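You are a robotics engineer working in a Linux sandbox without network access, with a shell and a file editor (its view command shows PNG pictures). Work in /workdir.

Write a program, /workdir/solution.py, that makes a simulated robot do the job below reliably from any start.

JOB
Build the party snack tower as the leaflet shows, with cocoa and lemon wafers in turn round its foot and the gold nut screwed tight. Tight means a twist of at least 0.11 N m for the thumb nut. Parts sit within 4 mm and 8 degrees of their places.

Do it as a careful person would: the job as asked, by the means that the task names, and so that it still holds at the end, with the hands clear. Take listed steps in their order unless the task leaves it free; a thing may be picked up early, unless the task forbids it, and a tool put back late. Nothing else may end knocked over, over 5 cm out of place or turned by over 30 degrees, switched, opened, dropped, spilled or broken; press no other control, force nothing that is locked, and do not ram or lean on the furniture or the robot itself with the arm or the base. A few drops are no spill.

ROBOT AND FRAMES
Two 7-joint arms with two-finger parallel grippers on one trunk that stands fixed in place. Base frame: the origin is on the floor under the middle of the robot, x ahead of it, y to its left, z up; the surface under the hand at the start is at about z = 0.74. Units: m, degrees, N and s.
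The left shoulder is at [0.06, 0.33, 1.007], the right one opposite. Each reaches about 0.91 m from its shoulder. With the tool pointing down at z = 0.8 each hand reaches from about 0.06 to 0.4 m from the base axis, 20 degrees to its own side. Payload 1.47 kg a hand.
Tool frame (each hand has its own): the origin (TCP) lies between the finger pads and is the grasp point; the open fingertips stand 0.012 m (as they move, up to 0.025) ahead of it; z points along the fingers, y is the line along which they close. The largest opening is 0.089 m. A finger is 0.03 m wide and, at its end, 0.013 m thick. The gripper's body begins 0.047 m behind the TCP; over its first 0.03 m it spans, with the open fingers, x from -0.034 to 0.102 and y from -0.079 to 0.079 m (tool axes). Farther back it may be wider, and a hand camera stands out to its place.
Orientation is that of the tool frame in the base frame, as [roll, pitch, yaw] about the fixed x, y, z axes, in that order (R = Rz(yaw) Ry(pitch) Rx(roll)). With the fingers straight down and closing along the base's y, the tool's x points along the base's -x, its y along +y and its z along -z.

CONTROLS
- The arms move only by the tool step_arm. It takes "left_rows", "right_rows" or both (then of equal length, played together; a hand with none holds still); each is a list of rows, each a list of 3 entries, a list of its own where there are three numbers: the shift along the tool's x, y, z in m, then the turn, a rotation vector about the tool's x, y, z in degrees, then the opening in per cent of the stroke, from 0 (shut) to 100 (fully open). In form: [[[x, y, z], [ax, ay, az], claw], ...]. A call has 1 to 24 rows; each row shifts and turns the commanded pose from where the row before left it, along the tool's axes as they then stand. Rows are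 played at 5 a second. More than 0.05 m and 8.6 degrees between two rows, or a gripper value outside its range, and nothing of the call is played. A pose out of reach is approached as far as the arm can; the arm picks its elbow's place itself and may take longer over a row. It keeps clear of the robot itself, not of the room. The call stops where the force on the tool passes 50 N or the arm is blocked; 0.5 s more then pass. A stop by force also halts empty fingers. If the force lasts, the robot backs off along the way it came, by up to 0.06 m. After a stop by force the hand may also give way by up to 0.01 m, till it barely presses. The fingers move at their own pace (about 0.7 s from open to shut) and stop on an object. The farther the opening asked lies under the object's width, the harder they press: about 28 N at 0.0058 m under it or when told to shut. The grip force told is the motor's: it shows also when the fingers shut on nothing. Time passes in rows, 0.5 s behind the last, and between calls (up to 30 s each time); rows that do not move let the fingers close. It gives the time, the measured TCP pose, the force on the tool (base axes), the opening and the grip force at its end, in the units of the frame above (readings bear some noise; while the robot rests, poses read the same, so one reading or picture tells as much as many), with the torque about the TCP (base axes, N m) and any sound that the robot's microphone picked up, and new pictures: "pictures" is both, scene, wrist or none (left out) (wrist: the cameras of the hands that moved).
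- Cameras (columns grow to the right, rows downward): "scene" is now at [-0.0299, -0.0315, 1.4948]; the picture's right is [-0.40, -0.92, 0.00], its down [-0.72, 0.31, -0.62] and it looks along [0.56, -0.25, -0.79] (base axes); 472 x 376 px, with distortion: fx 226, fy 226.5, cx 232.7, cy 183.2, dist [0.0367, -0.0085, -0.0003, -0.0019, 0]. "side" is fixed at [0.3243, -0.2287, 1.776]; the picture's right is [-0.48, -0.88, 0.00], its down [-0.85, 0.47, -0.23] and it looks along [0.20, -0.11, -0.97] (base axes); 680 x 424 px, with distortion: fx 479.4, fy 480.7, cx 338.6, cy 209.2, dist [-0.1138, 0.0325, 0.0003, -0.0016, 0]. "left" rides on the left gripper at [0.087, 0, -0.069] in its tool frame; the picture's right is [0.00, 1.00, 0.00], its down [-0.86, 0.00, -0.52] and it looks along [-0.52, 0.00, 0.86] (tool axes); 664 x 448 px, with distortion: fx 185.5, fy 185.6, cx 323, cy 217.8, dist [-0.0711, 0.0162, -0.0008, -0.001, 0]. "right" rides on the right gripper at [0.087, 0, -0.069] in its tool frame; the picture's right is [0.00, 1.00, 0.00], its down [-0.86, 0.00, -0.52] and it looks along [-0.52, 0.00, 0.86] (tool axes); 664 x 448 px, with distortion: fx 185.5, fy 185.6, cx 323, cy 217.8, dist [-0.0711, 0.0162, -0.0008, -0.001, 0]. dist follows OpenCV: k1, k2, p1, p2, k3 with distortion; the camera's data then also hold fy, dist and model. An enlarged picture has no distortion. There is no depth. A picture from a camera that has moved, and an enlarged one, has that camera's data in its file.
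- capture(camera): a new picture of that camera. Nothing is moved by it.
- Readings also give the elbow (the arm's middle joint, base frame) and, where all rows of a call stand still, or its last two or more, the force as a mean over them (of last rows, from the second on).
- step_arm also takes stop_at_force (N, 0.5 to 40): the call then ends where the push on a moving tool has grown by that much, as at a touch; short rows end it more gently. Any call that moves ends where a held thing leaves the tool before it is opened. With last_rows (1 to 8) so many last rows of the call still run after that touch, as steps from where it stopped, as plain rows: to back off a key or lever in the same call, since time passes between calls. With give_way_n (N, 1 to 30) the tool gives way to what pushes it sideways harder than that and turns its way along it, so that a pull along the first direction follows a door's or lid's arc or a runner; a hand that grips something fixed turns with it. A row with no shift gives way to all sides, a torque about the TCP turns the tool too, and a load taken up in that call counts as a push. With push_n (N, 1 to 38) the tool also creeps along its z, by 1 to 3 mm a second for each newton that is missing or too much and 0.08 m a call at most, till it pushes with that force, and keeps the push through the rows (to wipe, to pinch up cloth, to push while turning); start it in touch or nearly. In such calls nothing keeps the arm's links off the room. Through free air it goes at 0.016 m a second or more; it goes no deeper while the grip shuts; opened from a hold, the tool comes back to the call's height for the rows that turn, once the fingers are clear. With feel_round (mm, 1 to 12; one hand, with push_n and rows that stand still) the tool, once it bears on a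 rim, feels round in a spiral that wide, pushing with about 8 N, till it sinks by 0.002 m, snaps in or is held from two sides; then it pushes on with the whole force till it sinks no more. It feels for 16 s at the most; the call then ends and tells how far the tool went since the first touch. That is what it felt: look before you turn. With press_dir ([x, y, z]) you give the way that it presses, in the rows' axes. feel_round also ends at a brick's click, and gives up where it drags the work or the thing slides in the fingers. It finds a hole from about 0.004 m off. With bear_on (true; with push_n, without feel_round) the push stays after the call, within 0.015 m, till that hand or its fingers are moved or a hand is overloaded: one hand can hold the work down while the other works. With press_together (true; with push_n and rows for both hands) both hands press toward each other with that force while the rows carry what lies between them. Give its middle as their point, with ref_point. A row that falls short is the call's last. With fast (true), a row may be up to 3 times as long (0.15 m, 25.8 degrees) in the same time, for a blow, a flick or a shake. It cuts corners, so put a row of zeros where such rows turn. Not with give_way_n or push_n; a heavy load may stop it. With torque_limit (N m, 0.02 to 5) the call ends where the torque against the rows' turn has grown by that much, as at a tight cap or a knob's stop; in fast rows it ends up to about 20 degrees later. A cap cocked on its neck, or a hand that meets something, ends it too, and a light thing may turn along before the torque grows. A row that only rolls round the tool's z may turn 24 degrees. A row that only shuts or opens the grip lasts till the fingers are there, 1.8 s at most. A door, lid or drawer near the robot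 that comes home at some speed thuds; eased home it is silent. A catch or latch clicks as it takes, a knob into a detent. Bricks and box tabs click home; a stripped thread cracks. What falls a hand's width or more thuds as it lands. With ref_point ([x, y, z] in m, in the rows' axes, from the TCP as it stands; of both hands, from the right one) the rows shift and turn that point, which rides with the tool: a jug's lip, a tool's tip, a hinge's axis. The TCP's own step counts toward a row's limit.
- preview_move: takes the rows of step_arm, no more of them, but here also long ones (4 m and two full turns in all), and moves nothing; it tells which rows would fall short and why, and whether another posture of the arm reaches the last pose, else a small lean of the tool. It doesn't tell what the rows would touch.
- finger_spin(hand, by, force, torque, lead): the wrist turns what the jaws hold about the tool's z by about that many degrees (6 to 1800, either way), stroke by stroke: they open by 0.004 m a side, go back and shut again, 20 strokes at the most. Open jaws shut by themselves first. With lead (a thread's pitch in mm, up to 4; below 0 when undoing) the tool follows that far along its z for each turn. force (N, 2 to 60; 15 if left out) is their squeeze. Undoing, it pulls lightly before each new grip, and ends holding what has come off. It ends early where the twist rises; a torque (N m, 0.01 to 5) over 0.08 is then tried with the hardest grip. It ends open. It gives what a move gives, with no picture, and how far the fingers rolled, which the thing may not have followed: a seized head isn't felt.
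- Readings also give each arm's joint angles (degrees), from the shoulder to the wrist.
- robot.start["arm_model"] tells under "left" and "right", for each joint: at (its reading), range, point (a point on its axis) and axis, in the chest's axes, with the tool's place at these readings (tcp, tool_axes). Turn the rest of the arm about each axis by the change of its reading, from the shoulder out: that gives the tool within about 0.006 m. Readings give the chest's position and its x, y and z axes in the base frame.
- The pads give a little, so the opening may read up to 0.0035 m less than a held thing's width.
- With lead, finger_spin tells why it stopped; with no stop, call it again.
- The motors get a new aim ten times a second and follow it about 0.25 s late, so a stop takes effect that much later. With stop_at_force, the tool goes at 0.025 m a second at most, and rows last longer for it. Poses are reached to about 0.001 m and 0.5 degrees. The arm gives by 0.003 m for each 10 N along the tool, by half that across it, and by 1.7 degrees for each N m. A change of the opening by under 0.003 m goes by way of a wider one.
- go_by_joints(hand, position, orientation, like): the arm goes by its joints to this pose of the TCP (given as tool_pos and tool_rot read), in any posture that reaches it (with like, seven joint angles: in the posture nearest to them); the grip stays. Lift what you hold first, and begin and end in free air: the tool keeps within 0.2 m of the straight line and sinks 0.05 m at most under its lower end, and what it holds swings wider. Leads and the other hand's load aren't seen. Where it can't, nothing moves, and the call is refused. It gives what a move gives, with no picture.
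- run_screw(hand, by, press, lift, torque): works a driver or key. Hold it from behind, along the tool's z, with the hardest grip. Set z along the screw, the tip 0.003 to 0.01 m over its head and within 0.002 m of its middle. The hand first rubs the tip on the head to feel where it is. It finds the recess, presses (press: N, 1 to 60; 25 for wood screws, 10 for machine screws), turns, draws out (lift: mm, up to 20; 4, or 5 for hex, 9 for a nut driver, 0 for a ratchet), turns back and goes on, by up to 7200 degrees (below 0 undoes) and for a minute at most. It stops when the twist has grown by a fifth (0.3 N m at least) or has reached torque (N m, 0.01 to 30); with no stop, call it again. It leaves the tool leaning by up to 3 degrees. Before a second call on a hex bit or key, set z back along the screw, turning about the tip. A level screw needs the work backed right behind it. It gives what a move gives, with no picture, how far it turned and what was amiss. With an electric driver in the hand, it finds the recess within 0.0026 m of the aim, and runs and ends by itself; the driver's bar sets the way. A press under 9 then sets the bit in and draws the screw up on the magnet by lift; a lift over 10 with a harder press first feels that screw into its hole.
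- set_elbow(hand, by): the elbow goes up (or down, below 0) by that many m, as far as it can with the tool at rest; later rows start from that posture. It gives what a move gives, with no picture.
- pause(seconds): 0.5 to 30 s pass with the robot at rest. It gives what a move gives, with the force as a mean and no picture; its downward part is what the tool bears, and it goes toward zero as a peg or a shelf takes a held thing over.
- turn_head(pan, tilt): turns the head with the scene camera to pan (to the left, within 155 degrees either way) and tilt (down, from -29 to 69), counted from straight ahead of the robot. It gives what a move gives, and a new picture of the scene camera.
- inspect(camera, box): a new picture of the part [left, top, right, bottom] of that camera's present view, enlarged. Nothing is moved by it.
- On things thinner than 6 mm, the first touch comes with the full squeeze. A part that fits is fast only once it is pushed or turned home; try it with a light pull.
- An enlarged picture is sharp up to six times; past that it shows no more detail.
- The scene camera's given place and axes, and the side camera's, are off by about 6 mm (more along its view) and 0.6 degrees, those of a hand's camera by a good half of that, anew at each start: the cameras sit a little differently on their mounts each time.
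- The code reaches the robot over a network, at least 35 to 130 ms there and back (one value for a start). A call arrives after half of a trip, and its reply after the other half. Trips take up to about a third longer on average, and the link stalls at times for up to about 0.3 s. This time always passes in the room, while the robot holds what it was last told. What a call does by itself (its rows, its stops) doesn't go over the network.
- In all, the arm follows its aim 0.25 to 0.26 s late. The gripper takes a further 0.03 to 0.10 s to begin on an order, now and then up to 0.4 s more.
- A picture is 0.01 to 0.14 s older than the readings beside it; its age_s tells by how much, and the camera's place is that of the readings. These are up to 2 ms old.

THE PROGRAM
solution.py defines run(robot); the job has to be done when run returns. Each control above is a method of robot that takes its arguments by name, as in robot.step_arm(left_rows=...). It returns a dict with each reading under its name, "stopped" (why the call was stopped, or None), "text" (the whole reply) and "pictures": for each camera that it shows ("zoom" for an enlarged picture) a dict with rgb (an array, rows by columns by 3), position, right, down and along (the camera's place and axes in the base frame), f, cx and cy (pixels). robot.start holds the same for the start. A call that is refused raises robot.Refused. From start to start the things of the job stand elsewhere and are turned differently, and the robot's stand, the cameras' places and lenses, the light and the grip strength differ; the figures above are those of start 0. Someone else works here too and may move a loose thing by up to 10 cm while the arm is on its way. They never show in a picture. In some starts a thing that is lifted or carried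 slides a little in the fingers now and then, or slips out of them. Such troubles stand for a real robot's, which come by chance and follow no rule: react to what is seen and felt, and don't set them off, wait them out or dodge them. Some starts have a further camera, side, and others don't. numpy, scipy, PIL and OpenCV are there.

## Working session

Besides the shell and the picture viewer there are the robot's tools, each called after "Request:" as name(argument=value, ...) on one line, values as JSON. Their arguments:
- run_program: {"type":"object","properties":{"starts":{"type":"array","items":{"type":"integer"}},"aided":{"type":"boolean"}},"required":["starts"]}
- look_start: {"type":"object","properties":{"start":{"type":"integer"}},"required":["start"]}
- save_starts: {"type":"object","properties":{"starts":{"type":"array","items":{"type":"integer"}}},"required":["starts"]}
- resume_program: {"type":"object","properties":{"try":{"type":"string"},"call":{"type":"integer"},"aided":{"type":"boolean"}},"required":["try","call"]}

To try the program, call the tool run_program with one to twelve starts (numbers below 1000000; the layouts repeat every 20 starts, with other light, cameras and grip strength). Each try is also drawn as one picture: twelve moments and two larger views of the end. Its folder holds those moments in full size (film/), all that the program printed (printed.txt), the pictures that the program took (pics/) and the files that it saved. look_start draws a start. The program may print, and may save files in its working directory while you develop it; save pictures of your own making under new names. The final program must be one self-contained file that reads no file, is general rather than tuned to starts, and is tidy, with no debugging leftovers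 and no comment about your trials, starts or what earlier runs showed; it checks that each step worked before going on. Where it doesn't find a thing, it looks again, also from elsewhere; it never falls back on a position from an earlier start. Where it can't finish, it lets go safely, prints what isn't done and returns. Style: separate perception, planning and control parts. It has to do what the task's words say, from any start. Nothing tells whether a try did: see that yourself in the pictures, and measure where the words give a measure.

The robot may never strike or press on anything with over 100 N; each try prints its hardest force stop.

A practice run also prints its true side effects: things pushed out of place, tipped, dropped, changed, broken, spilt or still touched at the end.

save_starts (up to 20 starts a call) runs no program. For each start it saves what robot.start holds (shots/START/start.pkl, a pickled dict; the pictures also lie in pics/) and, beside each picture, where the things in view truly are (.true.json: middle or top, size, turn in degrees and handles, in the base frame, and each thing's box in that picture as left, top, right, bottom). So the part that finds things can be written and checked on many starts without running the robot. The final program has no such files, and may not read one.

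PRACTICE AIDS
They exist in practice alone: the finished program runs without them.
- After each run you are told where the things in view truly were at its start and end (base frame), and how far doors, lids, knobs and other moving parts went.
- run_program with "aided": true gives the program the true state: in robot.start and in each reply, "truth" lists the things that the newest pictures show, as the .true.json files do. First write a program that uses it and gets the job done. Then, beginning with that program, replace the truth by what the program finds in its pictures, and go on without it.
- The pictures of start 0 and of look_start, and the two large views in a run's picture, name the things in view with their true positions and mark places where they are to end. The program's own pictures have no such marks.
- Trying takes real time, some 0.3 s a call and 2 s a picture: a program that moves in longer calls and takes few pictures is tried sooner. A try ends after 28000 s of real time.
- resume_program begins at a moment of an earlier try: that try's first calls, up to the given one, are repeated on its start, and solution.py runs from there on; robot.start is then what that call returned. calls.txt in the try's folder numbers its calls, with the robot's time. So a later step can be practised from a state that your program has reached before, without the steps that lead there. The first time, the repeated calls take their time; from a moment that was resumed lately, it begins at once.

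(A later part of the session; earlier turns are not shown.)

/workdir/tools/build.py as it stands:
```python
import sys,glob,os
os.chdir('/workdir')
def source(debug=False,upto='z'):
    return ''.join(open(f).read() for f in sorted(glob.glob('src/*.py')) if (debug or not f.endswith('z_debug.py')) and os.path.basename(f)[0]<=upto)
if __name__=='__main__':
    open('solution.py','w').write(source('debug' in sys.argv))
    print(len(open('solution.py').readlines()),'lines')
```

Request:
run_program(starts=[84,85,86,87,88,89,90,91,92,93,95,96])

```text
start 84: the program ran to its end; ended at 1698 s after 836 calls; force stops 0; side effects: none; picture: runs/036_start84/film.png
truly, at the start (base frame, m): tower base middle [0.395, -0.195, 0.757], turned -90.0 degrees; six-sided post middle [0.59, -0.435, 0.831], turned -90.0 degrees; cocoa wafer middle [0.543, -0.463, 0.786], turned 48.0 degrees; lemon wafer middle [0.373, -0.528, 0.786], turned 152.0 degrees; cocoa wafer middle [0.402, -0.614, 0.786], turned 37.0 degrees; lemon wafer middle [0.362, -0.428, 0.786], turned -100.0 degrees; cocoa wafer middle [0.682, -0.521, 0.786], turned 21.0 degrees; lemon wafer middle [0.424, -0.392, 0.786], turned 161.0 degrees; upper tier middle [0.57, -0.295, 0.753], turned -87.0 degrees; mint roll middle [0.441, -0.546, 0.775], turned 86.0 degrees; mint roll middle [0.287, -0.189, 0.775], turned 92.0 degrees; mint roll middle [0.376, -0.341, 0.775], turned 147.0 degrees; mint roll middle [0.522, -0.586, 0.775], turned 76.0 degrees; mint roll middle [0.411, -0.455, 0.775], turned -82.0 degrees; mint roll middle [0.467, -0.337, 0.775], turned 113.0 degrees; large gold collar middle [0.386, 0.024, 0.757], turned -92.0 degrees
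truly, at the end (base frame, m): tower base middle [0.394, -0.195, 0.757], turned -90.0 degrees; six-sided post middle [0.394, -0.195, 0.838], turned -31.0 degrees; cocoa wafer middle [0.368, -0.147, 0.798], turned 30.0 degrees; lemon wafer middle [0.422, -0.148, 0.798], turned -30.0 degrees; cocoa wafer middle [0.449, -0.196, 0.798], turned -90.0 degrees; lemon wafer middle [0.341, -0.195, 0.798], turned -89.0 degrees; cocoa wafer middle [0.367, -0.242, 0.798], turned -30.0 degrees; lemon wafer middle [0.421, -0.241, 0.798], turned -150.0 degrees; upper tier middle [0.394, -0.195, 0.9], turned 90.0 degrees; mint roll middle [0.373, -0.159, 0.927], turned -162.0 degrees; mint roll middle [0.373, -0.231, 0.927], turned -134.0 degrees; mint roll middle [0.352, -0.194, 0.927], turned 132.0 degrees; mint roll middle [0.436, -0.195, 0.927], turned -125.0 degrees; mint roll middle [0.416, -0.159, 0.927], turned 103.0 degrees; mint roll middle [0.415, -0.231, 0.927], turned -6.0 degrees; large gold collar middle [0.394, -0.195, 0.769], turned -157.0 degrees
DROPS ['nut', 'cocoa wafer', 'mint roll', 'lemon wafer']
Mishap: the lemon wafer has slipped out of the fingers.
Mishap: the cocoa wafer has slipped out of the fingers.
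Mishap: the nut has slipped out of the fingers.
Mishap: the mint roll has slipped out of the fingers.
Mishap: the mint roll has slipped out of the fingers.
Mishap: the hand met something on its way to the small collar.
The tower is built and its nut is tight.

start 85: the program ran to its end; ended at 1497 s after 723 calls; force stops 0; side effects: none; picture: runs/036_start85/film.png
truly, at the start (base frame, m): tower base middle [0.395, -0.145, 0.757], turned -90.0 degrees; six-sided post middle [0.59, -0.385, 0.831], turned -90.0 degrees; cocoa wafer middle [0.524, -0.383, 0.786], turned -80.0 degrees; lemon wafer middle [0.4, -0.387, 0.786], turned -165.0 degrees; cocoa wafer middle [0.402, -0.533, 0.786], turned -173.0 degrees; lemon wafer middle [0.438, -0.583, 0.786], turned -165.0 degrees; cocoa wafer middle [0.35, -0.49, 0.786], turned 75.0 degrees; lemon wafer middle [0.461, -0.409, 0.786], turned -172.0 degrees; upper tier middle [0.567, -0.246, 0.753], turned -96.0 degrees; mint roll middle [0.513, -0.498, 0.775], turned -108.0 degrees; mint roll middle [0.369, -0.267, 0.775], turned -65.0 degrees; mint roll middle [0.615, -0.139, 0.775], turned -19.0 degrees; mint roll middle [0.396, -0.337, 0.775], turned 150.0 degrees; mint roll middle [0.331, -0.398, 0.775], turned 34.0 degrees; mint roll middle [0.457, -0.341, 0.775], turned 58.0 degrees; large gold collar middle [0.372, 0.056, 0.757], turned 179.0 degrees
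truly, at the end (base frame, m): tower base middle [0.394, -0.144, 0.757], turned -90.0 degrees; six-sided post middle [0.393, -0.144, 0.838], turned -30.0 degrees; cocoa wafer middle [0.42, -0.097, 0.798], turned 150.0 degrees; lemon wafer middle [0.448, -0.144, 0.798], turned 90.0 degrees; cocoa wafer middle [0.34, -0.144, 0.798], turned 89.0 degrees; lemon wafer middle [0.367, -0.097, 0.798], turned 30.0 degrees; cocoa wafer middle [0.421, -0.191, 0.798], turned -150.0 degrees; lemon wafer middle [0.366, -0.191, 0.798], turned 151.0 degrees; upper tier middle [0.394, -0.143, 0.9], turned -30.0 degrees; mint roll middle [0.436, -0.144, 0.927], turned -124.0 degrees; mint roll middle [0.372, -0.108, 0.927], turned -65.0 degrees; mint roll middle [0.373, -0.18, 0.927], turned -178.0 degrees; mint roll middle [0.414, -0.107, 0.927], turned -29.0 degrees; mint roll middle [0.415, -0.179, 0.927], turned 109.0 degrees; mint roll middle [0.352, -0.143, 0.927], turned 33.0 degrees; large gold collar middle [0.394, -0.143, 0.769], turned 52.0 degrees
DROPS ['large collar', 'nut', 'mint roll', 'lemon wafer']
Mishap: the lemon wafer has slipped out of the fingers.
Mishap: the large collar has slipped out of the fingers.
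Mishap: the nut has slipped out of the fingers.
Mishap: the mint roll has slipped out of the fingers.
Mishap: the mint roll has slipped out of the fingers.
The tower is built and its nut is tight.

start 86: the program ran to its end; ended at 1569 s after 759 calls; force stops 0; side effects: none; picture: runs/036_start86/film.png
truly, at the start (base frame, m): tower base middle [0.521, -0.245, 0.757], turned -86.0 degrees; six-sided post middle [0.74, -0.485, 0.831], turned -90.0 degrees; cocoa wafer middle [0.712, -0.621, 0.786], turned 175.0 degrees; lemon wafer middle [0.764, -0.251, 0.786], turned 176.0 degrees; cocoa wafer middle [0.457, -0.372, 0.786], turned -85.0 degrees; lemon wafer middle [0.526, -0.557, 0.786], turned 128.0 degrees; cocoa wafer middle [0.58, -0.455, 0.786], turned 143.0 degrees; lemon wafer middle [0.618, -0.543, 0.786], turned -50.0 degrees; upper tier middle [0.707, -0.389, 0.753], turned -91.0 degrees; mint roll middle [0.797, -0.565, 0.775], turned -74.0 degrees; mint roll middle [0.705, -0.558, 0.775], turned 171.0 degrees; mint roll middle [0.506, -0.382, 0.775], turned 34.0 degrees; mint roll middle [0.454, -0.468, 0.775], turned 139.0 degrees; mint roll middle [0.559, -0.629, 0.775], turned -161.0 degrees; mint roll middle [0.866, -0.596, 0.775], turned -94.0 degrees; large gold collar middle [0.541, -0.043, 0.757], turned -82.0 degrees
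truly, at the end (base frame, m): tower base middle [0.52, -0.245, 0.757], turned -86.0 degrees; six-sided post middle [0.519, -0.245, 0.838], turned -86.0 degrees; cocoa wafer middle [0.544, -0.196, 0.798], turned 154.0 degrees; lemon wafer middle [0.574, -0.241, 0.798], turned -86.0 degrees; cocoa wafer middle [0.466, -0.249, 0.798], turned -87.0 degrees; lemon wafer middle [0.495, -0.292, 0.798], turned 154.0 degrees; cocoa wafer middle [0.55, -0.291, 0.798], turned 34.0 degrees; lemon wafer middle [0.489, -0.2, 0.798], turned 34.0 degrees; upper tier middle [0.52, -0.245, 0.9], turned 93.0 degrees; mint roll middle [0.538, -0.208, 0.927], turned 33.0 degrees; mint roll middle [0.561, -0.243, 0.927], turned 170.0 degrees; mint roll middle [0.501, -0.282, 0.927], turned 52.0 degrees; mint roll middle [0.497, -0.21, 0.927], turned -112.0 degrees; mint roll middle [0.542, -0.28, 0.927], turned -129.0 degrees; mint roll middle [0.478, -0.248, 0.927], turned -122.0 degrees; large gold collar middle [0.52, -0.245, 0.769], turned -53.0 degrees
DROPS ['lemon wafer', 'nut', 'mint roll']
Mishap: the lemon wafer has slipped out of the fingers.
Mishap: the large collar was not between the fingers.
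Mishap: the nut has slipped out of the fingers.
Mishap: the mint roll has slipped out of the fingers.
Mishap: go_by_joints was refused: it found no way there; nothing moved.
Mishap: go_by_joints was refused: it found no way there; nothing moved.
The tower is built and its nut is tight.

start 87: the program ran to its end; ended at 1741 s after 808 calls; force stops 0; side effects: none; picture: runs/036_start87/film.png
truly, at the start (base frame, m): tower base middle [0.395, -0.195, 0.757], turned -90.0 degrees; six-sided post middle [0.59, -0.435, 0.831], turned -90.0 degrees; cocoa wafer middle [0.449, -0.495, 0.786], turned 24.0 degrees; lemon wafer middle [0.484, -0.407, 0.786], turned 117.0 degrees; cocoa wafer middle [0.643, -0.524, 0.786], turned -104.0 degrees; lemon wafer middle [0.474, -0.324, 0.786], turned -8.0 degrees; cocoa wafer middle [0.338, -0.332, 0.786], turned 79.0 degrees; lemon wafer middle [0.374, -0.409, 0.786], turned -49.0 degrees; upper tier middle [0.584, -0.313, 0.753], turned -87.0 degrees; mint roll middle [0.611, -0.152, 0.775], turned 45.0 degrees; mint roll middle [0.534, -0.45, 0.775], turned 163.0 degrees; mint roll middle [0.274, -0.081, 0.775], turned -23.0 degrees; mint roll middle [0.493, -0.603, 0.775], turned 26.0 degrees; mint roll middle [0.503, -0.514, 0.775], turned 156.0 degrees; mint roll middle [0.439, -0.434, 0.775], turned 5.0 degrees; large gold collar middle [0.409, -0.004, 0.757], turned -90.0 degrees
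truly, at the end (base frame, m): tower base middle [0.394, -0.195, 0.757], turned -90.0 degrees; six-sided post middle [0.394, -0.195, 0.838], turned -30.0 degrees; cocoa wafer middle [0.367, -0.149, 0.798], turned 30.0 degrees; lemon wafer middle [0.34, -0.196, 0.798], turned -90.0 degrees; cocoa wafer middle [0.368, -0.242, 0.798], turned -30.0 degrees; lemon wafer middle [0.422, -0.148, 0.798], turned 150.0 degrees; cocoa wafer middle [0.449, -0.195, 0.798], turned -90.0 degrees; lemon wafer middle [0.421, -0.243, 0.798], turned 29.0 degrees; upper tier middle [0.395, -0.195, 0.9], turned 150.0 degrees; mint roll middle [0.436, -0.195, 0.927], turned 166.0 degrees; mint roll middle [0.373, -0.159, 0.927], turned 131.0 degrees; mint roll middle [0.415, -0.231, 0.927], turned 173.0 degrees; mint roll middle [0.374, -0.232, 0.927], turned 55.0 degrees; mint roll middle [0.416, -0.159, 0.927], turned 35.0 degrees; mint roll middle [0.352, -0.195, 0.927], turned -5.0 degrees; large gold collar middle [0.394, -0.195, 0.769], turned -153.0 degrees
DROPS ['star', 'post', 'mint roll', 'lemon wafer']
Mishap: the post has slipped out of the fingers.
Mishap: the tower is not to be seen.
Mishap: the tower is not to be seen.
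Mishap: the lemon wafer has slipped out of the fingers.
Mishap: the mint roll has slipped out of the fingers.
Mishap: the mint roll has slipped out of the fingers.
Mishap: the star has slipped out of the fingers.
The tower is built and its nut is tight.

start 88: the program ran to its end; ended at 1779 s after 841 calls; force stops 0; side effects: none; picture: runs/036_start88/film.png
truly, at the start (base frame, m): tower base middle [0.358, -0.186, 0.757], turned -174.0 degrees; six-sided post middle [0.59, -0.435, 0.831], turned -90.0 degrees; cocoa wafer middle [0.334, -0.329, 0.786], turned 88.0 degrees; lemon wafer middle [0.404, -0.379, 0.786], turned 116.0 degrees; cocoa wafer middle [0.367, -0.455, 0.786], turned -136.0 degrees; lemon wafer middle [0.451, -0.613, 0.786], turned -118.0 degrees; cocoa wafer middle [0.46, -0.332, 0.786], turned 149.0 degrees; lemon wafer middle [0.539, -0.498, 0.786], turned 28.0 degrees; upper tier middle [0.586, -0.315, 0.753], turned -92.0 degrees; mint roll middle [0.641, -0.191, 0.775], turned -8.0 degrees; mint roll middle [0.441, -0.549, 0.775], turned 51.0 degrees; mint roll middle [0.311, -0.424, 0.775], turned 39.0 degrees; mint roll middle [0.484, -0.236, 0.775], turned -100.0 degrees; mint roll middle [0.449, -0.45, 0.775], turned -127.0 degrees; mint roll middle [0.56, -0.22, 0.775], turned -57.0 degrees; large gold collar middle [0.354, 0.007, 0.757], turned -88.0 degrees
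truly, at the end (base frame, m): tower base middle [0.357, -0.186, 0.757], turned -174.0 degrees; six-sided post middle [0.357, -0.186, 0.838], turned 6.0 degrees; cocoa wafer middle [0.407, -0.207, 0.798], turned 66.0 degrees; lemon wafer middle [0.363, -0.239, 0.798], turned -173.0 degrees; cocoa wafer middle [0.314, -0.218, 0.798], turned -54.0 degrees; lemon wafer middle [0.308, -0.164, 0.798], turned -113.0 degrees; cocoa wafer middle [0.351, -0.131, 0.798], turned -174.0 degrees; lemon wafer middle [0.401, -0.153, 0.798], turned -54.0 degrees; upper tier middle [0.357, -0.186, 0.9], turned 126.0 degrees; mint roll middle [0.353, -0.143, 0.927], turned -136.0 degrees; mint roll middle [0.395, -0.202, 0.927], turned 168.0 degrees; mint roll middle [0.362, -0.228, 0.927], turned 30.0 degrees; mint roll middle [0.391, -0.16, 0.927], turned 114.0 degrees; mint roll middle [0.324, -0.21, 0.927], turned -121.0 degrees; mint roll middle [0.319, -0.168, 0.927], turned -11.0 degrees; large gold collar middle [0.356, -0.184, 0.769], turned -26.0 degrees
DROPS ['post', 'nut', 'mint roll', 'lemon wafer']
Mishap: the post has slipped out of the fingers.
Mishap: the lemon wafer has slipped out of the fingers.
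Mishap: the lemon wafer has slipped out of the fingers.
Mishap: the nut has slipped out of the fingers.
Mishap: the mint roll has slipped out of the fingers.
The tower is built and its nut is tight.

start 89: the program ran to its end; ended at 1505 s after 744 calls; force stops 0; side effects: none; picture: runs/036_start89/film.png
truly, at the start (base frame, m): tower base middle [0.357, -0.133, 0.757], turned -94.0 degrees; six-sided post middle [0.54, -0.385, 0.831], turned -90.0 degrees; cocoa wafer middle [0.428, -0.342, 0.786], turned -176.0 degrees; lemon wafer middle [0.263, -0.537, 0.786], turned 106.0 degrees; cocoa wafer middle [0.432, -0.483, 0.786], turned -134.0 degrees; lemon wafer middle [0.282, -0.438, 0.786], turned -6.0 degrees; cocoa wafer middle [0.347, -0.279, 0.786], turned 122.0 degrees; lemon wafer middle [0.264, -0.366, 0.786], turned -51.0 degrees; upper tier middle [0.528, -0.22, 0.753], turned -89.0 degrees; mint roll middle [0.287, -0.292, 0.775], turned -157.0 degrees; mint roll middle [0.425, -0.287, 0.775], turned 68.0 degrees; mint roll middle [0.51, -0.528, 0.775], turned -133.0 degrees; mint roll middle [0.603, -0.435, 0.775], turned 37.0 degrees; mint roll middle [0.328, -0.395, 0.775], turned -163.0 degrees; mint roll middle [0.463, -0.393, 0.775], turned 23.0 degrees; large gold collar middle [0.344, 0.075, 0.757], turned -100.0 degrees
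truly, at the end (base frame, m): tower base middle [0.355, -0.133, 0.757], turned -94.0 degrees; six-sided post middle [0.355, -0.134, 0.838], turned 26.0 degrees; cocoa wafer middle [0.409, -0.137, 0.798], turned 86.0 degrees; lemon wafer middle [0.379, -0.183, 0.798], turned 27.0 degrees; cocoa wafer middle [0.33, -0.085, 0.798], turned 26.0 degrees; lemon wafer middle [0.301, -0.13, 0.798], turned -93.0 degrees; cocoa wafer middle [0.324, -0.178, 0.798], turned -34.0 degrees; lemon wafer middle [0.385, -0.088, 0.798], turned -34.0 degrees; upper tier middle [0.355, -0.134, 0.9], turned -153.0 degrees; mint roll middle [0.313, -0.131, 0.927], turned -148.0 degrees; mint roll middle [0.333, -0.169, 0.927], turned -112.0 degrees; mint roll middle [0.377, -0.099, 0.927], turned 107.0 degrees; mint roll middle [0.336, -0.096, 0.927], turned -42.0 degrees; mint roll middle [0.397, -0.136, 0.927], turned -167.0 degrees; mint roll middle [0.373, -0.171, 0.927], turned 97.0 degrees; large gold collar middle [0.355, -0.133, 0.769], turned -165.0 degrees
DROPS ['nut', 'upper tier', 'mint roll', 'lemon wafer']
Mishap: the lemon wafer has slipped out of the fingers.
Mishap: the hand met something on its way to the large collar.
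Mishap: the upper tier has slipped out of the fingers.
Mishap: the nut has slipped out of the fingers.
Mishap: the mint roll has slipped out of the fingers.
Mishap: the tower is not to be seen.
The tower is built and its nut is tight.

start 90: the program ran to its end; ended at 1717 s after 835 calls; force stops 0; side effects: none; picture: runs/036_start90/film.png
truly, at the start (base frame, m): tower base middle [0.465, -0.149, 0.757], turned -95.0 degrees; six-sided post middle [0.64, -0.385, 0.831], turned -90.0 degrees; cocoa wafer middle [0.41, -0.513, 0.786], turned -51.0 degrees; lemon wafer middle [0.465, -0.563, 0.786], turned -1.0 degrees; cocoa wafer middle [0.479, -0.304, 0.786], turned -117.0 degrees; lemon wafer middle [0.479, -0.372, 0.786], turned -2.0 degrees; cocoa wafer middle [0.367, -0.407, 0.786], turned 2.0 degrees; lemon wafer middle [0.576, -0.48, 0.786], turned -33.0 degrees; upper tier middle [0.635, -0.255, 0.753], turned -90.0 degrees; mint roll middle [0.379, -0.349, 0.775], turned 31.0 degrees; mint roll middle [0.429, -0.444, 0.775], turned -178.0 degrees; mint roll middle [0.428, -0.277, 0.775], turned 125.0 degrees; mint roll middle [0.659, -0.148, 0.775], turned 131.0 degrees; mint roll middle [0.606, -0.154, 0.775], turned -27.0 degrees; mint roll middle [0.674, -0.551, 0.775], turned -75.0 degrees; large gold collar middle [0.416, 0.043, 0.757], turned 180.0 degrees
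truly, at the end (base frame, m): tower base middle [0.464, -0.148, 0.757], turned -95.0 degrees; six-sided post middle [0.464, -0.148, 0.838], turned 85.0 degrees; cocoa wafer middle [0.41, -0.143, 0.798], turned -95.0 degrees; lemon wafer middle [0.441, -0.099, 0.798], turned -155.0 degrees; cocoa wafer middle [0.494, -0.104, 0.798], turned 145.0 degrees; lemon wafer middle [0.518, -0.152, 0.798], turned 85.0 degrees; cocoa wafer middle [0.487, -0.197, 0.798], turned -154.0 degrees; lemon wafer middle [0.432, -0.192, 0.798], turned -34.0 degrees; upper tier middle [0.464, -0.148, 0.9], turned -155.0 degrees; mint roll middle [0.487, -0.114, 0.927], turned 69.0 degrees; mint roll middle [0.423, -0.145, 0.927], turned 163.0 degrees; mint roll middle [0.446, -0.11, 0.927], turned 15.0 degrees; mint roll middle [0.481, -0.187, 0.927], turned -7.0 degrees; mint roll middle [0.44, -0.182, 0.927], turned -151.0 degrees; mint roll middle [0.505, -0.152, 0.927], turned 85.0 degrees; large gold collar middle [0.463, -0.148, 0.769], turned 123.0 degrees
DROPS ['large collar', 'post', 'mint roll', 'lemon wafer']
Mishap: the post has slipped out of the fingers.
Mishap: the post does not go in.
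Mishap: the lemon wafer has slipped out of the fingers.
Mishap: the large collar has slipped out of the fingers.
Mishap: the large collar has slipped out of the fingers.
Mishap: the mint roll has slipped out of the fingers.
The tower is built and its nut is tight.

start 91: the program ran to its end; ended at 809 s after 421 calls; force stops 0; side effects: none; picture: runs/036_start91/film.png
truly, at the start (base frame, m): tower base middle [0.513, -0.157, 0.757], turned -90.0 degrees; six-sided post middle [0.69, -0.385, 0.831], turned -90.0 degrees; cocoa wafer middle [0.478, -0.487, 0.786], turned -69.0 degrees; lemon wafer middle [0.529, -0.28, 0.786], turned -4.0 degrees; cocoa wafer middle [0.593, -0.381, 0.786], turned 9.0 degrees; lemon wafer middle [0.494, -0.326, 0.786], turned 149.0 degrees; cocoa wafer middle [0.421, -0.344, 0.786], turned -136.0 degrees; lemon wafer middle [0.486, -0.39, 0.786], turned 172.0 degrees; upper tier middle [0.678, -0.25, 0.753], turned 90.0 degrees; mint roll middle [0.622, -0.448, 0.775], turned 133.0 degrees; mint roll middle [0.41, -0.529, 0.775], turned -73.0 degrees; mint roll middle [0.65, -0.587, 0.775], turned -100.0 degrees; mint roll middle [0.722, -0.508, 0.775], turned 148.0 degrees; mint roll middle [0.585, -0.54, 0.775], turned 21.0 degrees; mint roll middle [0.539, -0.49, 0.775], turned 149.0 degrees; large gold collar middle [0.466, 0.058, 0.757], turned -92.0 degrees
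truly, at the end (base frame, m): tower base middle [0.513, -0.157, 0.757], turned -90.0 degrees; six-sided post middle [0.607, -0.418, 0.754], turned 152.0 degrees; cocoa wafer middle [0.478, -0.487, 0.786], turned -69.0 degrees; lemon wafer middle [0.529, -0.28, 0.786], turned -4.0 degrees; cocoa wafer middle [0.56, -0.438, 0.75], turned -24.0 degrees; lemon wafer middle [0.494, -0.326, 0.786], turned 149.0 degrees; cocoa wafer middle [0.421, -0.344, 0.786], turned -136.0 degrees; lemon wafer middle [0.486, -0.39, 0.786], turned 172.0 degrees; upper tier middle [0.494, -0.668, 0.753], turned 60.0 degrees; mint roll middle [0.607, -0.529, 0.75], turned -134.0 degrees; mint roll middle [0.41, -0.529, 0.775], turned -73.0 degrees; mint roll middle [0.65, -0.587, 0.775], turned -100.0 degrees; mint roll middle [0.722, -0.508, 0.775], turned 148.0 degrees; mint roll middle [0.647, -0.256, 0.775], turned 51.0 degrees; mint roll middle [0.527, -0.551, 0.775], turned 146.0 degrees; large gold collar middle [0.466, 0.058, 0.757], turned -92.0 degrees
DROPS ['post', 'nut', 'mint roll', 'lemon wafer']
Mishap: the post has slipped out of the fingers.
Mishap: the mint roll has slipped out of the fingers.
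Giving up the step with the post does not come off
Not done: 1 x post not in place, 3 x cocoa wafer not in place, 3 x lemon wafer not in place, 1 x large collar not in place, 1 x upper tier not in place, 1 x nut not in place, 6 x mint roll not in place, 1 x small collar not in place, 1 x star not in place, nut not tight.

start 92: the program ran to its end; ended at 1567 s after 712 calls; force stops 0; side effects: none; picture: runs/036_start92/film.png
truly, at the start (base frame, m): tower base middle [0.445, -0.145, 0.757], turned -90.0 degrees; six-sided post middle [0.64, -0.385, 0.831], turned -90.0 degrees; cocoa wafer middle [0.36, -0.415, 0.786], turned -108.0 degrees; lemon wafer middle [0.491, -0.298, 0.786], turned 147.0 degrees; cocoa wafer middle [0.571, -0.54, 0.786], turned -74.0 degrees; lemon wafer middle [0.455, -0.447, 0.786], turned -67.0 degrees; cocoa wafer middle [0.369, -0.495, 0.786], turned 74.0 degrees; lemon wafer middle [0.747, -0.46, 0.786], turned 134.0 degrees; upper tier middle [0.612, -0.288, 0.753], turned -89.0 degrees; mint roll middle [0.531, -0.384, 0.775], turned -78.0 degrees; mint roll middle [0.616, -0.53, 0.775], turned 140.0 degrees; mint roll middle [0.441, -0.262, 0.775], turned -97.0 degrees; mint roll middle [0.419, -0.368, 0.775], turned 148.0 degrees; mint roll middle [0.418, -0.313, 0.775], turned 37.0 degrees; mint roll middle [0.538, -0.429, 0.775], turned -12.0 degrees; large gold collar middle [0.435, 0.056, 0.757], turned -85.0 degrees
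truly, at the end (base frame, m): tower base middle [0.443, -0.144, 0.757], turned -90.0 degrees; six-sided post middle [0.443, -0.143, 0.838], turned -150.0 degrees; cocoa wafer middle [0.389, -0.143, 0.798], turned -90.0 degrees; lemon wafer middle [0.498, -0.144, 0.798], turned 90.0 degrees; cocoa wafer middle [0.47, -0.191, 0.798], turned 30.0 degrees; lemon wafer middle [0.418, -0.097, 0.798], turned 30.0 degrees; cocoa wafer middle [0.47, -0.098, 0.798], turned -30.0 degrees; lemon wafer middle [0.416, -0.19, 0.798], turned 150.0 degrees; upper tier middle [0.443, -0.144, 0.9], turned 149.0 degrees; mint roll middle [0.401, -0.143, 0.927], turned 42.0 degrees; mint roll middle [0.464, -0.18, 0.927], turned 81.0 degrees; mint roll middle [0.486, -0.144, 0.927], turned -37.0 degrees; mint roll middle [0.422, -0.107, 0.927], turned 33.0 degrees; mint roll middle [0.422, -0.179, 0.927], turned -159.0 degrees; mint roll middle [0.465, -0.108, 0.927], turned 137.0 degrees; large gold collar middle [0.444, -0.144, 0.769], turned 151.0 degrees
DROPS ['lemon wafer', 'post', 'mint roll']
Mishap: the post has slipped out of the fingers.
Mishap: the tower is not to be seen.
Mishap: the tower is not to be seen.
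Mishap: the lemon wafer has slipped out of the fingers.
Mishap: the mint roll has slipped out of the fingers.
The tower is built and its nut is tight.

start 93: the program ran to its end; ended at 1511 s after 739 calls; force stops 0; side effects: none; picture: runs/036_start93/film.png
truly, at the start (base frame, m): tower base middle [0.329, -0.146, 0.757], turned -87.0 degrees; six-sided post middle [0.54, -0.385, 0.831], turned -90.0 degrees; cocoa wafer middle [0.456, -0.47, 0.786], turned 157.0 degrees; lemon wafer middle [0.634, -0.465, 0.786], turned -67.0 degrees; cocoa wafer middle [0.251, -0.29, 0.786], turned 5.0 degrees; lemon wafer middle [0.388, -0.277, 0.786], turned -82.0 degrees; cocoa wafer middle [0.308, -0.295, 0.786], turned 79.0 degrees; lemon wafer middle [0.3, -0.403, 0.786], turned -96.0 degrees; upper tier middle [0.5, -0.258, 0.753], turned -88.0 degrees; mint roll middle [0.442, -0.383, 0.775], turned -175.0 degrees; mint roll middle [0.585, -0.393, 0.775], turned -37.0 degrees; mint roll middle [0.391, -0.405, 0.775], turned 119.0 degrees; mint roll middle [0.479, -0.563, 0.775], turned 10.0 degrees; mint roll middle [0.344, -0.384, 0.775], turned 94.0 degrees; mint roll middle [0.245, -0.414, 0.775], turned 112.0 degrees; large gold collar middle [0.304, 0.074, 0.757], turned -4.0 degrees
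truly, at the end (base frame, m): tower base middle [0.329, -0.145, 0.757], turned -88.0 degrees; six-sided post middle [0.329, -0.145, 0.838], turned -28.0 degrees; cocoa wafer middle [0.358, -0.191, 0.798], turned 32.0 degrees; lemon wafer middle [0.3, -0.099, 0.798], turned -148.0 degrees; cocoa wafer middle [0.274, -0.147, 0.798], turned -88.0 degrees; lemon wafer middle [0.304, -0.193, 0.798], turned 152.0 degrees; cocoa wafer middle [0.354, -0.097, 0.798], turned 152.0 degrees; lemon wafer middle [0.383, -0.143, 0.798], turned 92.0 degrees; upper tier middle [0.328, -0.145, 0.9], turned -28.0 degrees; mint roll middle [0.309, -0.181, 0.927], turned 38.0 degrees; mint roll middle [0.286, -0.146, 0.927], turned 160.0 degrees; mint roll middle [0.306, -0.109, 0.927], turned 67.0 degrees; mint roll middle [0.352, -0.18, 0.927], turned -133.0 degrees; mint roll middle [0.37, -0.143, 0.927], turned 36.0 degrees; mint roll middle [0.348, -0.108, 0.927], turned 56.0 degrees; large gold collar middle [0.328, -0.145, 0.769], turned 24.0 degrees
DROPS ['upper tier', 'lemon wafer', 'mint roll']
Mishap: the lemon wafer has slipped out of the fingers.
Mishap: the upper tier has slipped out of the fingers.
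Mishap: the mint roll has slipped out of the fingers.
The tower is built and its nut is tight.

start 95: the program ran to its end; ended at 1794 s after 844 calls; force stops 0; side effects: none; picture: runs/036_start95/film.png
truly, at the start (base frame, m): tower base middle [0.329, -0.15, 0.757], turned -176.0 degrees; six-sided post middle [0.54, -0.385, 0.831], turned -90.0 degrees; cocoa wafer middle [0.462, -0.472, 0.786], turned -96.0 degrees; lemon wafer middle [0.295, -0.395, 0.786], turned 18.0 degrees; cocoa wafer middle [0.385, -0.384, 0.786], turned 21.0 degrees; lemon wafer middle [0.425, -0.534, 0.786], turned 107.0 degrees; cocoa wafer middle [0.268, -0.518, 0.786], turned -141.0 degrees; lemon wafer middle [0.27, -0.28, 0.786], turned 160.0 degrees; upper tier middle [0.535, -0.255, 0.753], turned -90.0 degrees; mint roll middle [0.36, -0.452, 0.775], turned -21.0 degrees; mint roll middle [0.484, -0.607, 0.775], turned -47.0 degrees; mint roll middle [0.393, -0.331, 0.775], turned -20.0 degrees; mint roll middle [0.577, -0.355, 0.775], turned 165.0 degrees; mint roll middle [0.311, -0.336, 0.775], turned -148.0 degrees; mint roll middle [0.495, -0.146, 0.775], turned 126.0 degrees; large gold collar middle [0.309, 0.06, 0.757], turned -63.0 degrees
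truly, at the end (base frame, m): tower base middle [0.328, -0.149, 0.757], turned -176.0 degrees; six-sided post middle [0.328, -0.149, 0.838], turned -56.0 degrees; cocoa wafer middle [0.282, -0.18, 0.798], turned -56.0 degrees; lemon wafer middle [0.373, -0.119, 0.798], turned 124.0 degrees; cocoa wafer middle [0.325, -0.095, 0.798], turned -176.0 degrees; lemon wafer middle [0.332, -0.203, 0.798], turned 4.0 degrees; cocoa wafer middle [0.377, -0.173, 0.798], turned 64.0 degrees; lemon wafer middle [0.28, -0.126, 0.798], turned -116.0 degrees; upper tier middle [0.328, -0.149, 0.9], turned 64.0 degrees; mint roll middle [0.291, -0.131, 0.927], turned 104.0 degrees; mint roll middle [0.293, -0.173, 0.927], turned 108.0 degrees; mint roll middle [0.365, -0.167, 0.927], turned -80.0 degrees; mint roll middle [0.362, -0.127, 0.927], turned -177.0 degrees; mint roll middle [0.33, -0.191, 0.927], turned -25.0 degrees; mint roll middle [0.325, -0.107, 0.927], turned 36.0 degrees; large gold collar middle [0.327, -0.149, 0.769], turned -4.0 degrees
DROPS ['nut', 'star', 'mint roll', 'lemon wafer']
Mishap: the lemon wafer has slipped out of the fingers.
Mishap: the upper tier was not between the fingers.
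Mishap: the nut has slipped out of the fingers.
Mishap: the mint roll has slipped out of the fingers.
Mishap: the star has slipped out of the fingers.
Mishap: the star does not sit right.
The tower is built and its nut is tight.

start 96: the program ran to its end; ended at 1736 s after 821 calls; force stops 0; side effects: tower mint6 is still touched; picture: runs/036_start96/film.png
truly, at the start (base frame, m): tower base middle [0.34, -0.163, 0.757], turned -93.0 degrees; six-sided post middle [0.54, -0.385, 0.831], turned -90.0 degrees; cocoa wafer middle [0.304, -0.508, 0.786], turned -9.0 degrees; lemon wafer middle [0.407, -0.495, 0.786], turned 115.0 degrees; cocoa wafer middle [0.384, -0.358, 0.786], turned 83.0 degrees; lemon wafer middle [0.237, -0.325, 0.786], turned 92.0 degrees; cocoa wafer middle [0.273, -0.452, 0.786], turned -142.0 degrees; lemon wafer middle [0.396, -0.415, 0.786], turned -97.0 degrees; upper tier middle [0.533, -0.248, 0.753], turned -85.0 degrees; mint roll middle [0.466, -0.584, 0.775], turned -78.0 degrees; mint roll middle [0.463, -0.432, 0.775], turned -93.0 degrees; mint roll middle [0.302, -0.339, 0.775], turned -171.0 degrees; mint roll middle [0.533, -0.513, 0.775], turned 93.0 degrees; mint roll middle [0.648, -0.449, 0.775], turned -89.0 degrees; mint roll middle [0.478, -0.055, 0.775], turned -34.0 degrees; large gold collar middle [0.334, 0.046, 0.757], turned -91.0 degrees
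truly, at the end (base frame, m): tower base middle [0.339, -0.163, 0.757], turned -93.0 degrees; six-sided post middle [0.339, -0.163, 0.838], turned -34.0 degrees; cocoa wafer middle [0.315, -0.114, 0.798], turned -154.0 degrees; lemon wafer middle [0.363, -0.212, 0.798], turned -154.0 degrees; cocoa wafer middle [0.31, -0.208, 0.798], turned 147.0 degrees; lemon wafer middle [0.369, -0.117, 0.798], turned 147.0 degrees; cocoa wafer middle [0.394, -0.167, 0.798], turned -93.0 degrees; lemon wafer middle [0.285, -0.16, 0.798], turned -93.0 degrees; upper tier middle [0.339, -0.163, 0.9], turned 146.0 degrees; mint roll middle [0.38, -0.165, 0.927], turned 68.0 degrees; mint roll middle [0.298, -0.16, 0.927], turned 67.0 degrees; mint roll middle [0.316, -0.198, 0.927], turned -115.0 degrees; mint roll middle [0.357, -0.201, 0.927], turned 134.0 degrees; mint roll middle [0.321, -0.125, 0.927], turned -77.0 degrees; mint roll middle [0.443, -0.124, 0.757], turned -84.0 degrees; large gold collar middle [0.338, -0.164, 0.769], turned -157.0 degrees
DROPS ['post', 'cocoa wafer', 'mint roll', 'lemon wafer']
Mishap: the post has slipped out of the fingers.
Mishap: the post does not go in.
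Mishap: the post does not go in.
Mishap: the post has slipped out of the fingers.
Mishap: the post has slipped out of the fingers.
Mishap: the tower is not to be seen.
Mishap: the tower is not to be seen.
Mishap: the lemon wafer has slipped out of the fingers.
Mishap: the cocoa wafer has slipped out of the fingers.
Mishap: the mint roll has slipped out of the fingers.
p)
    ~~~~~~~~~~~~^^^^^^
  File "solution.py", line 2076, in <lambda>
    new = lambda *a, **k: f(old, *a, **k)
                          ~^^^^^^^^^^^^^^
  File "solution.py", line 2178, in _
    if time.time() - T0 > CFG.get('limit', 1e9): raise RuntimeError('wall-clock limit')
                                                 ^^^^^^^^^^^^^^^^^^^^^^^^^^^^^^^^^^^^^^
RuntimeError: wall-clock limit
```

```bash
cd /workdir; python3 tools/build.py; cmp solution.py dev/solution_036.py && echo same; wc -l solution.py; cat tools/lg.sh; ls runs | tail -14
```

```text
2059 lines
same
2059 solution.py
#!/bin/bash
# summary of a run's log
for r in "$@"; do echo "== $r"; grep -E '^(CAL|STOCK|PICK|INSERT|EXAM|MISHAP|FOUND|LAY|RAKE|DROPTEST|GIVEUP|END|Trace|NUT|[A-Za-z]*Error)|   load' /workdir/runs/$r/log.txt | sed -E 's/ wafer//; s/^   //' | cut -c1-130; done
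035_start82
035_start83
036_start84
036_start85
036_start86
036_start87
036_start88
036_start89
036_start90
036_start91
036_start92
036_start93
036_start95
036_start96
```

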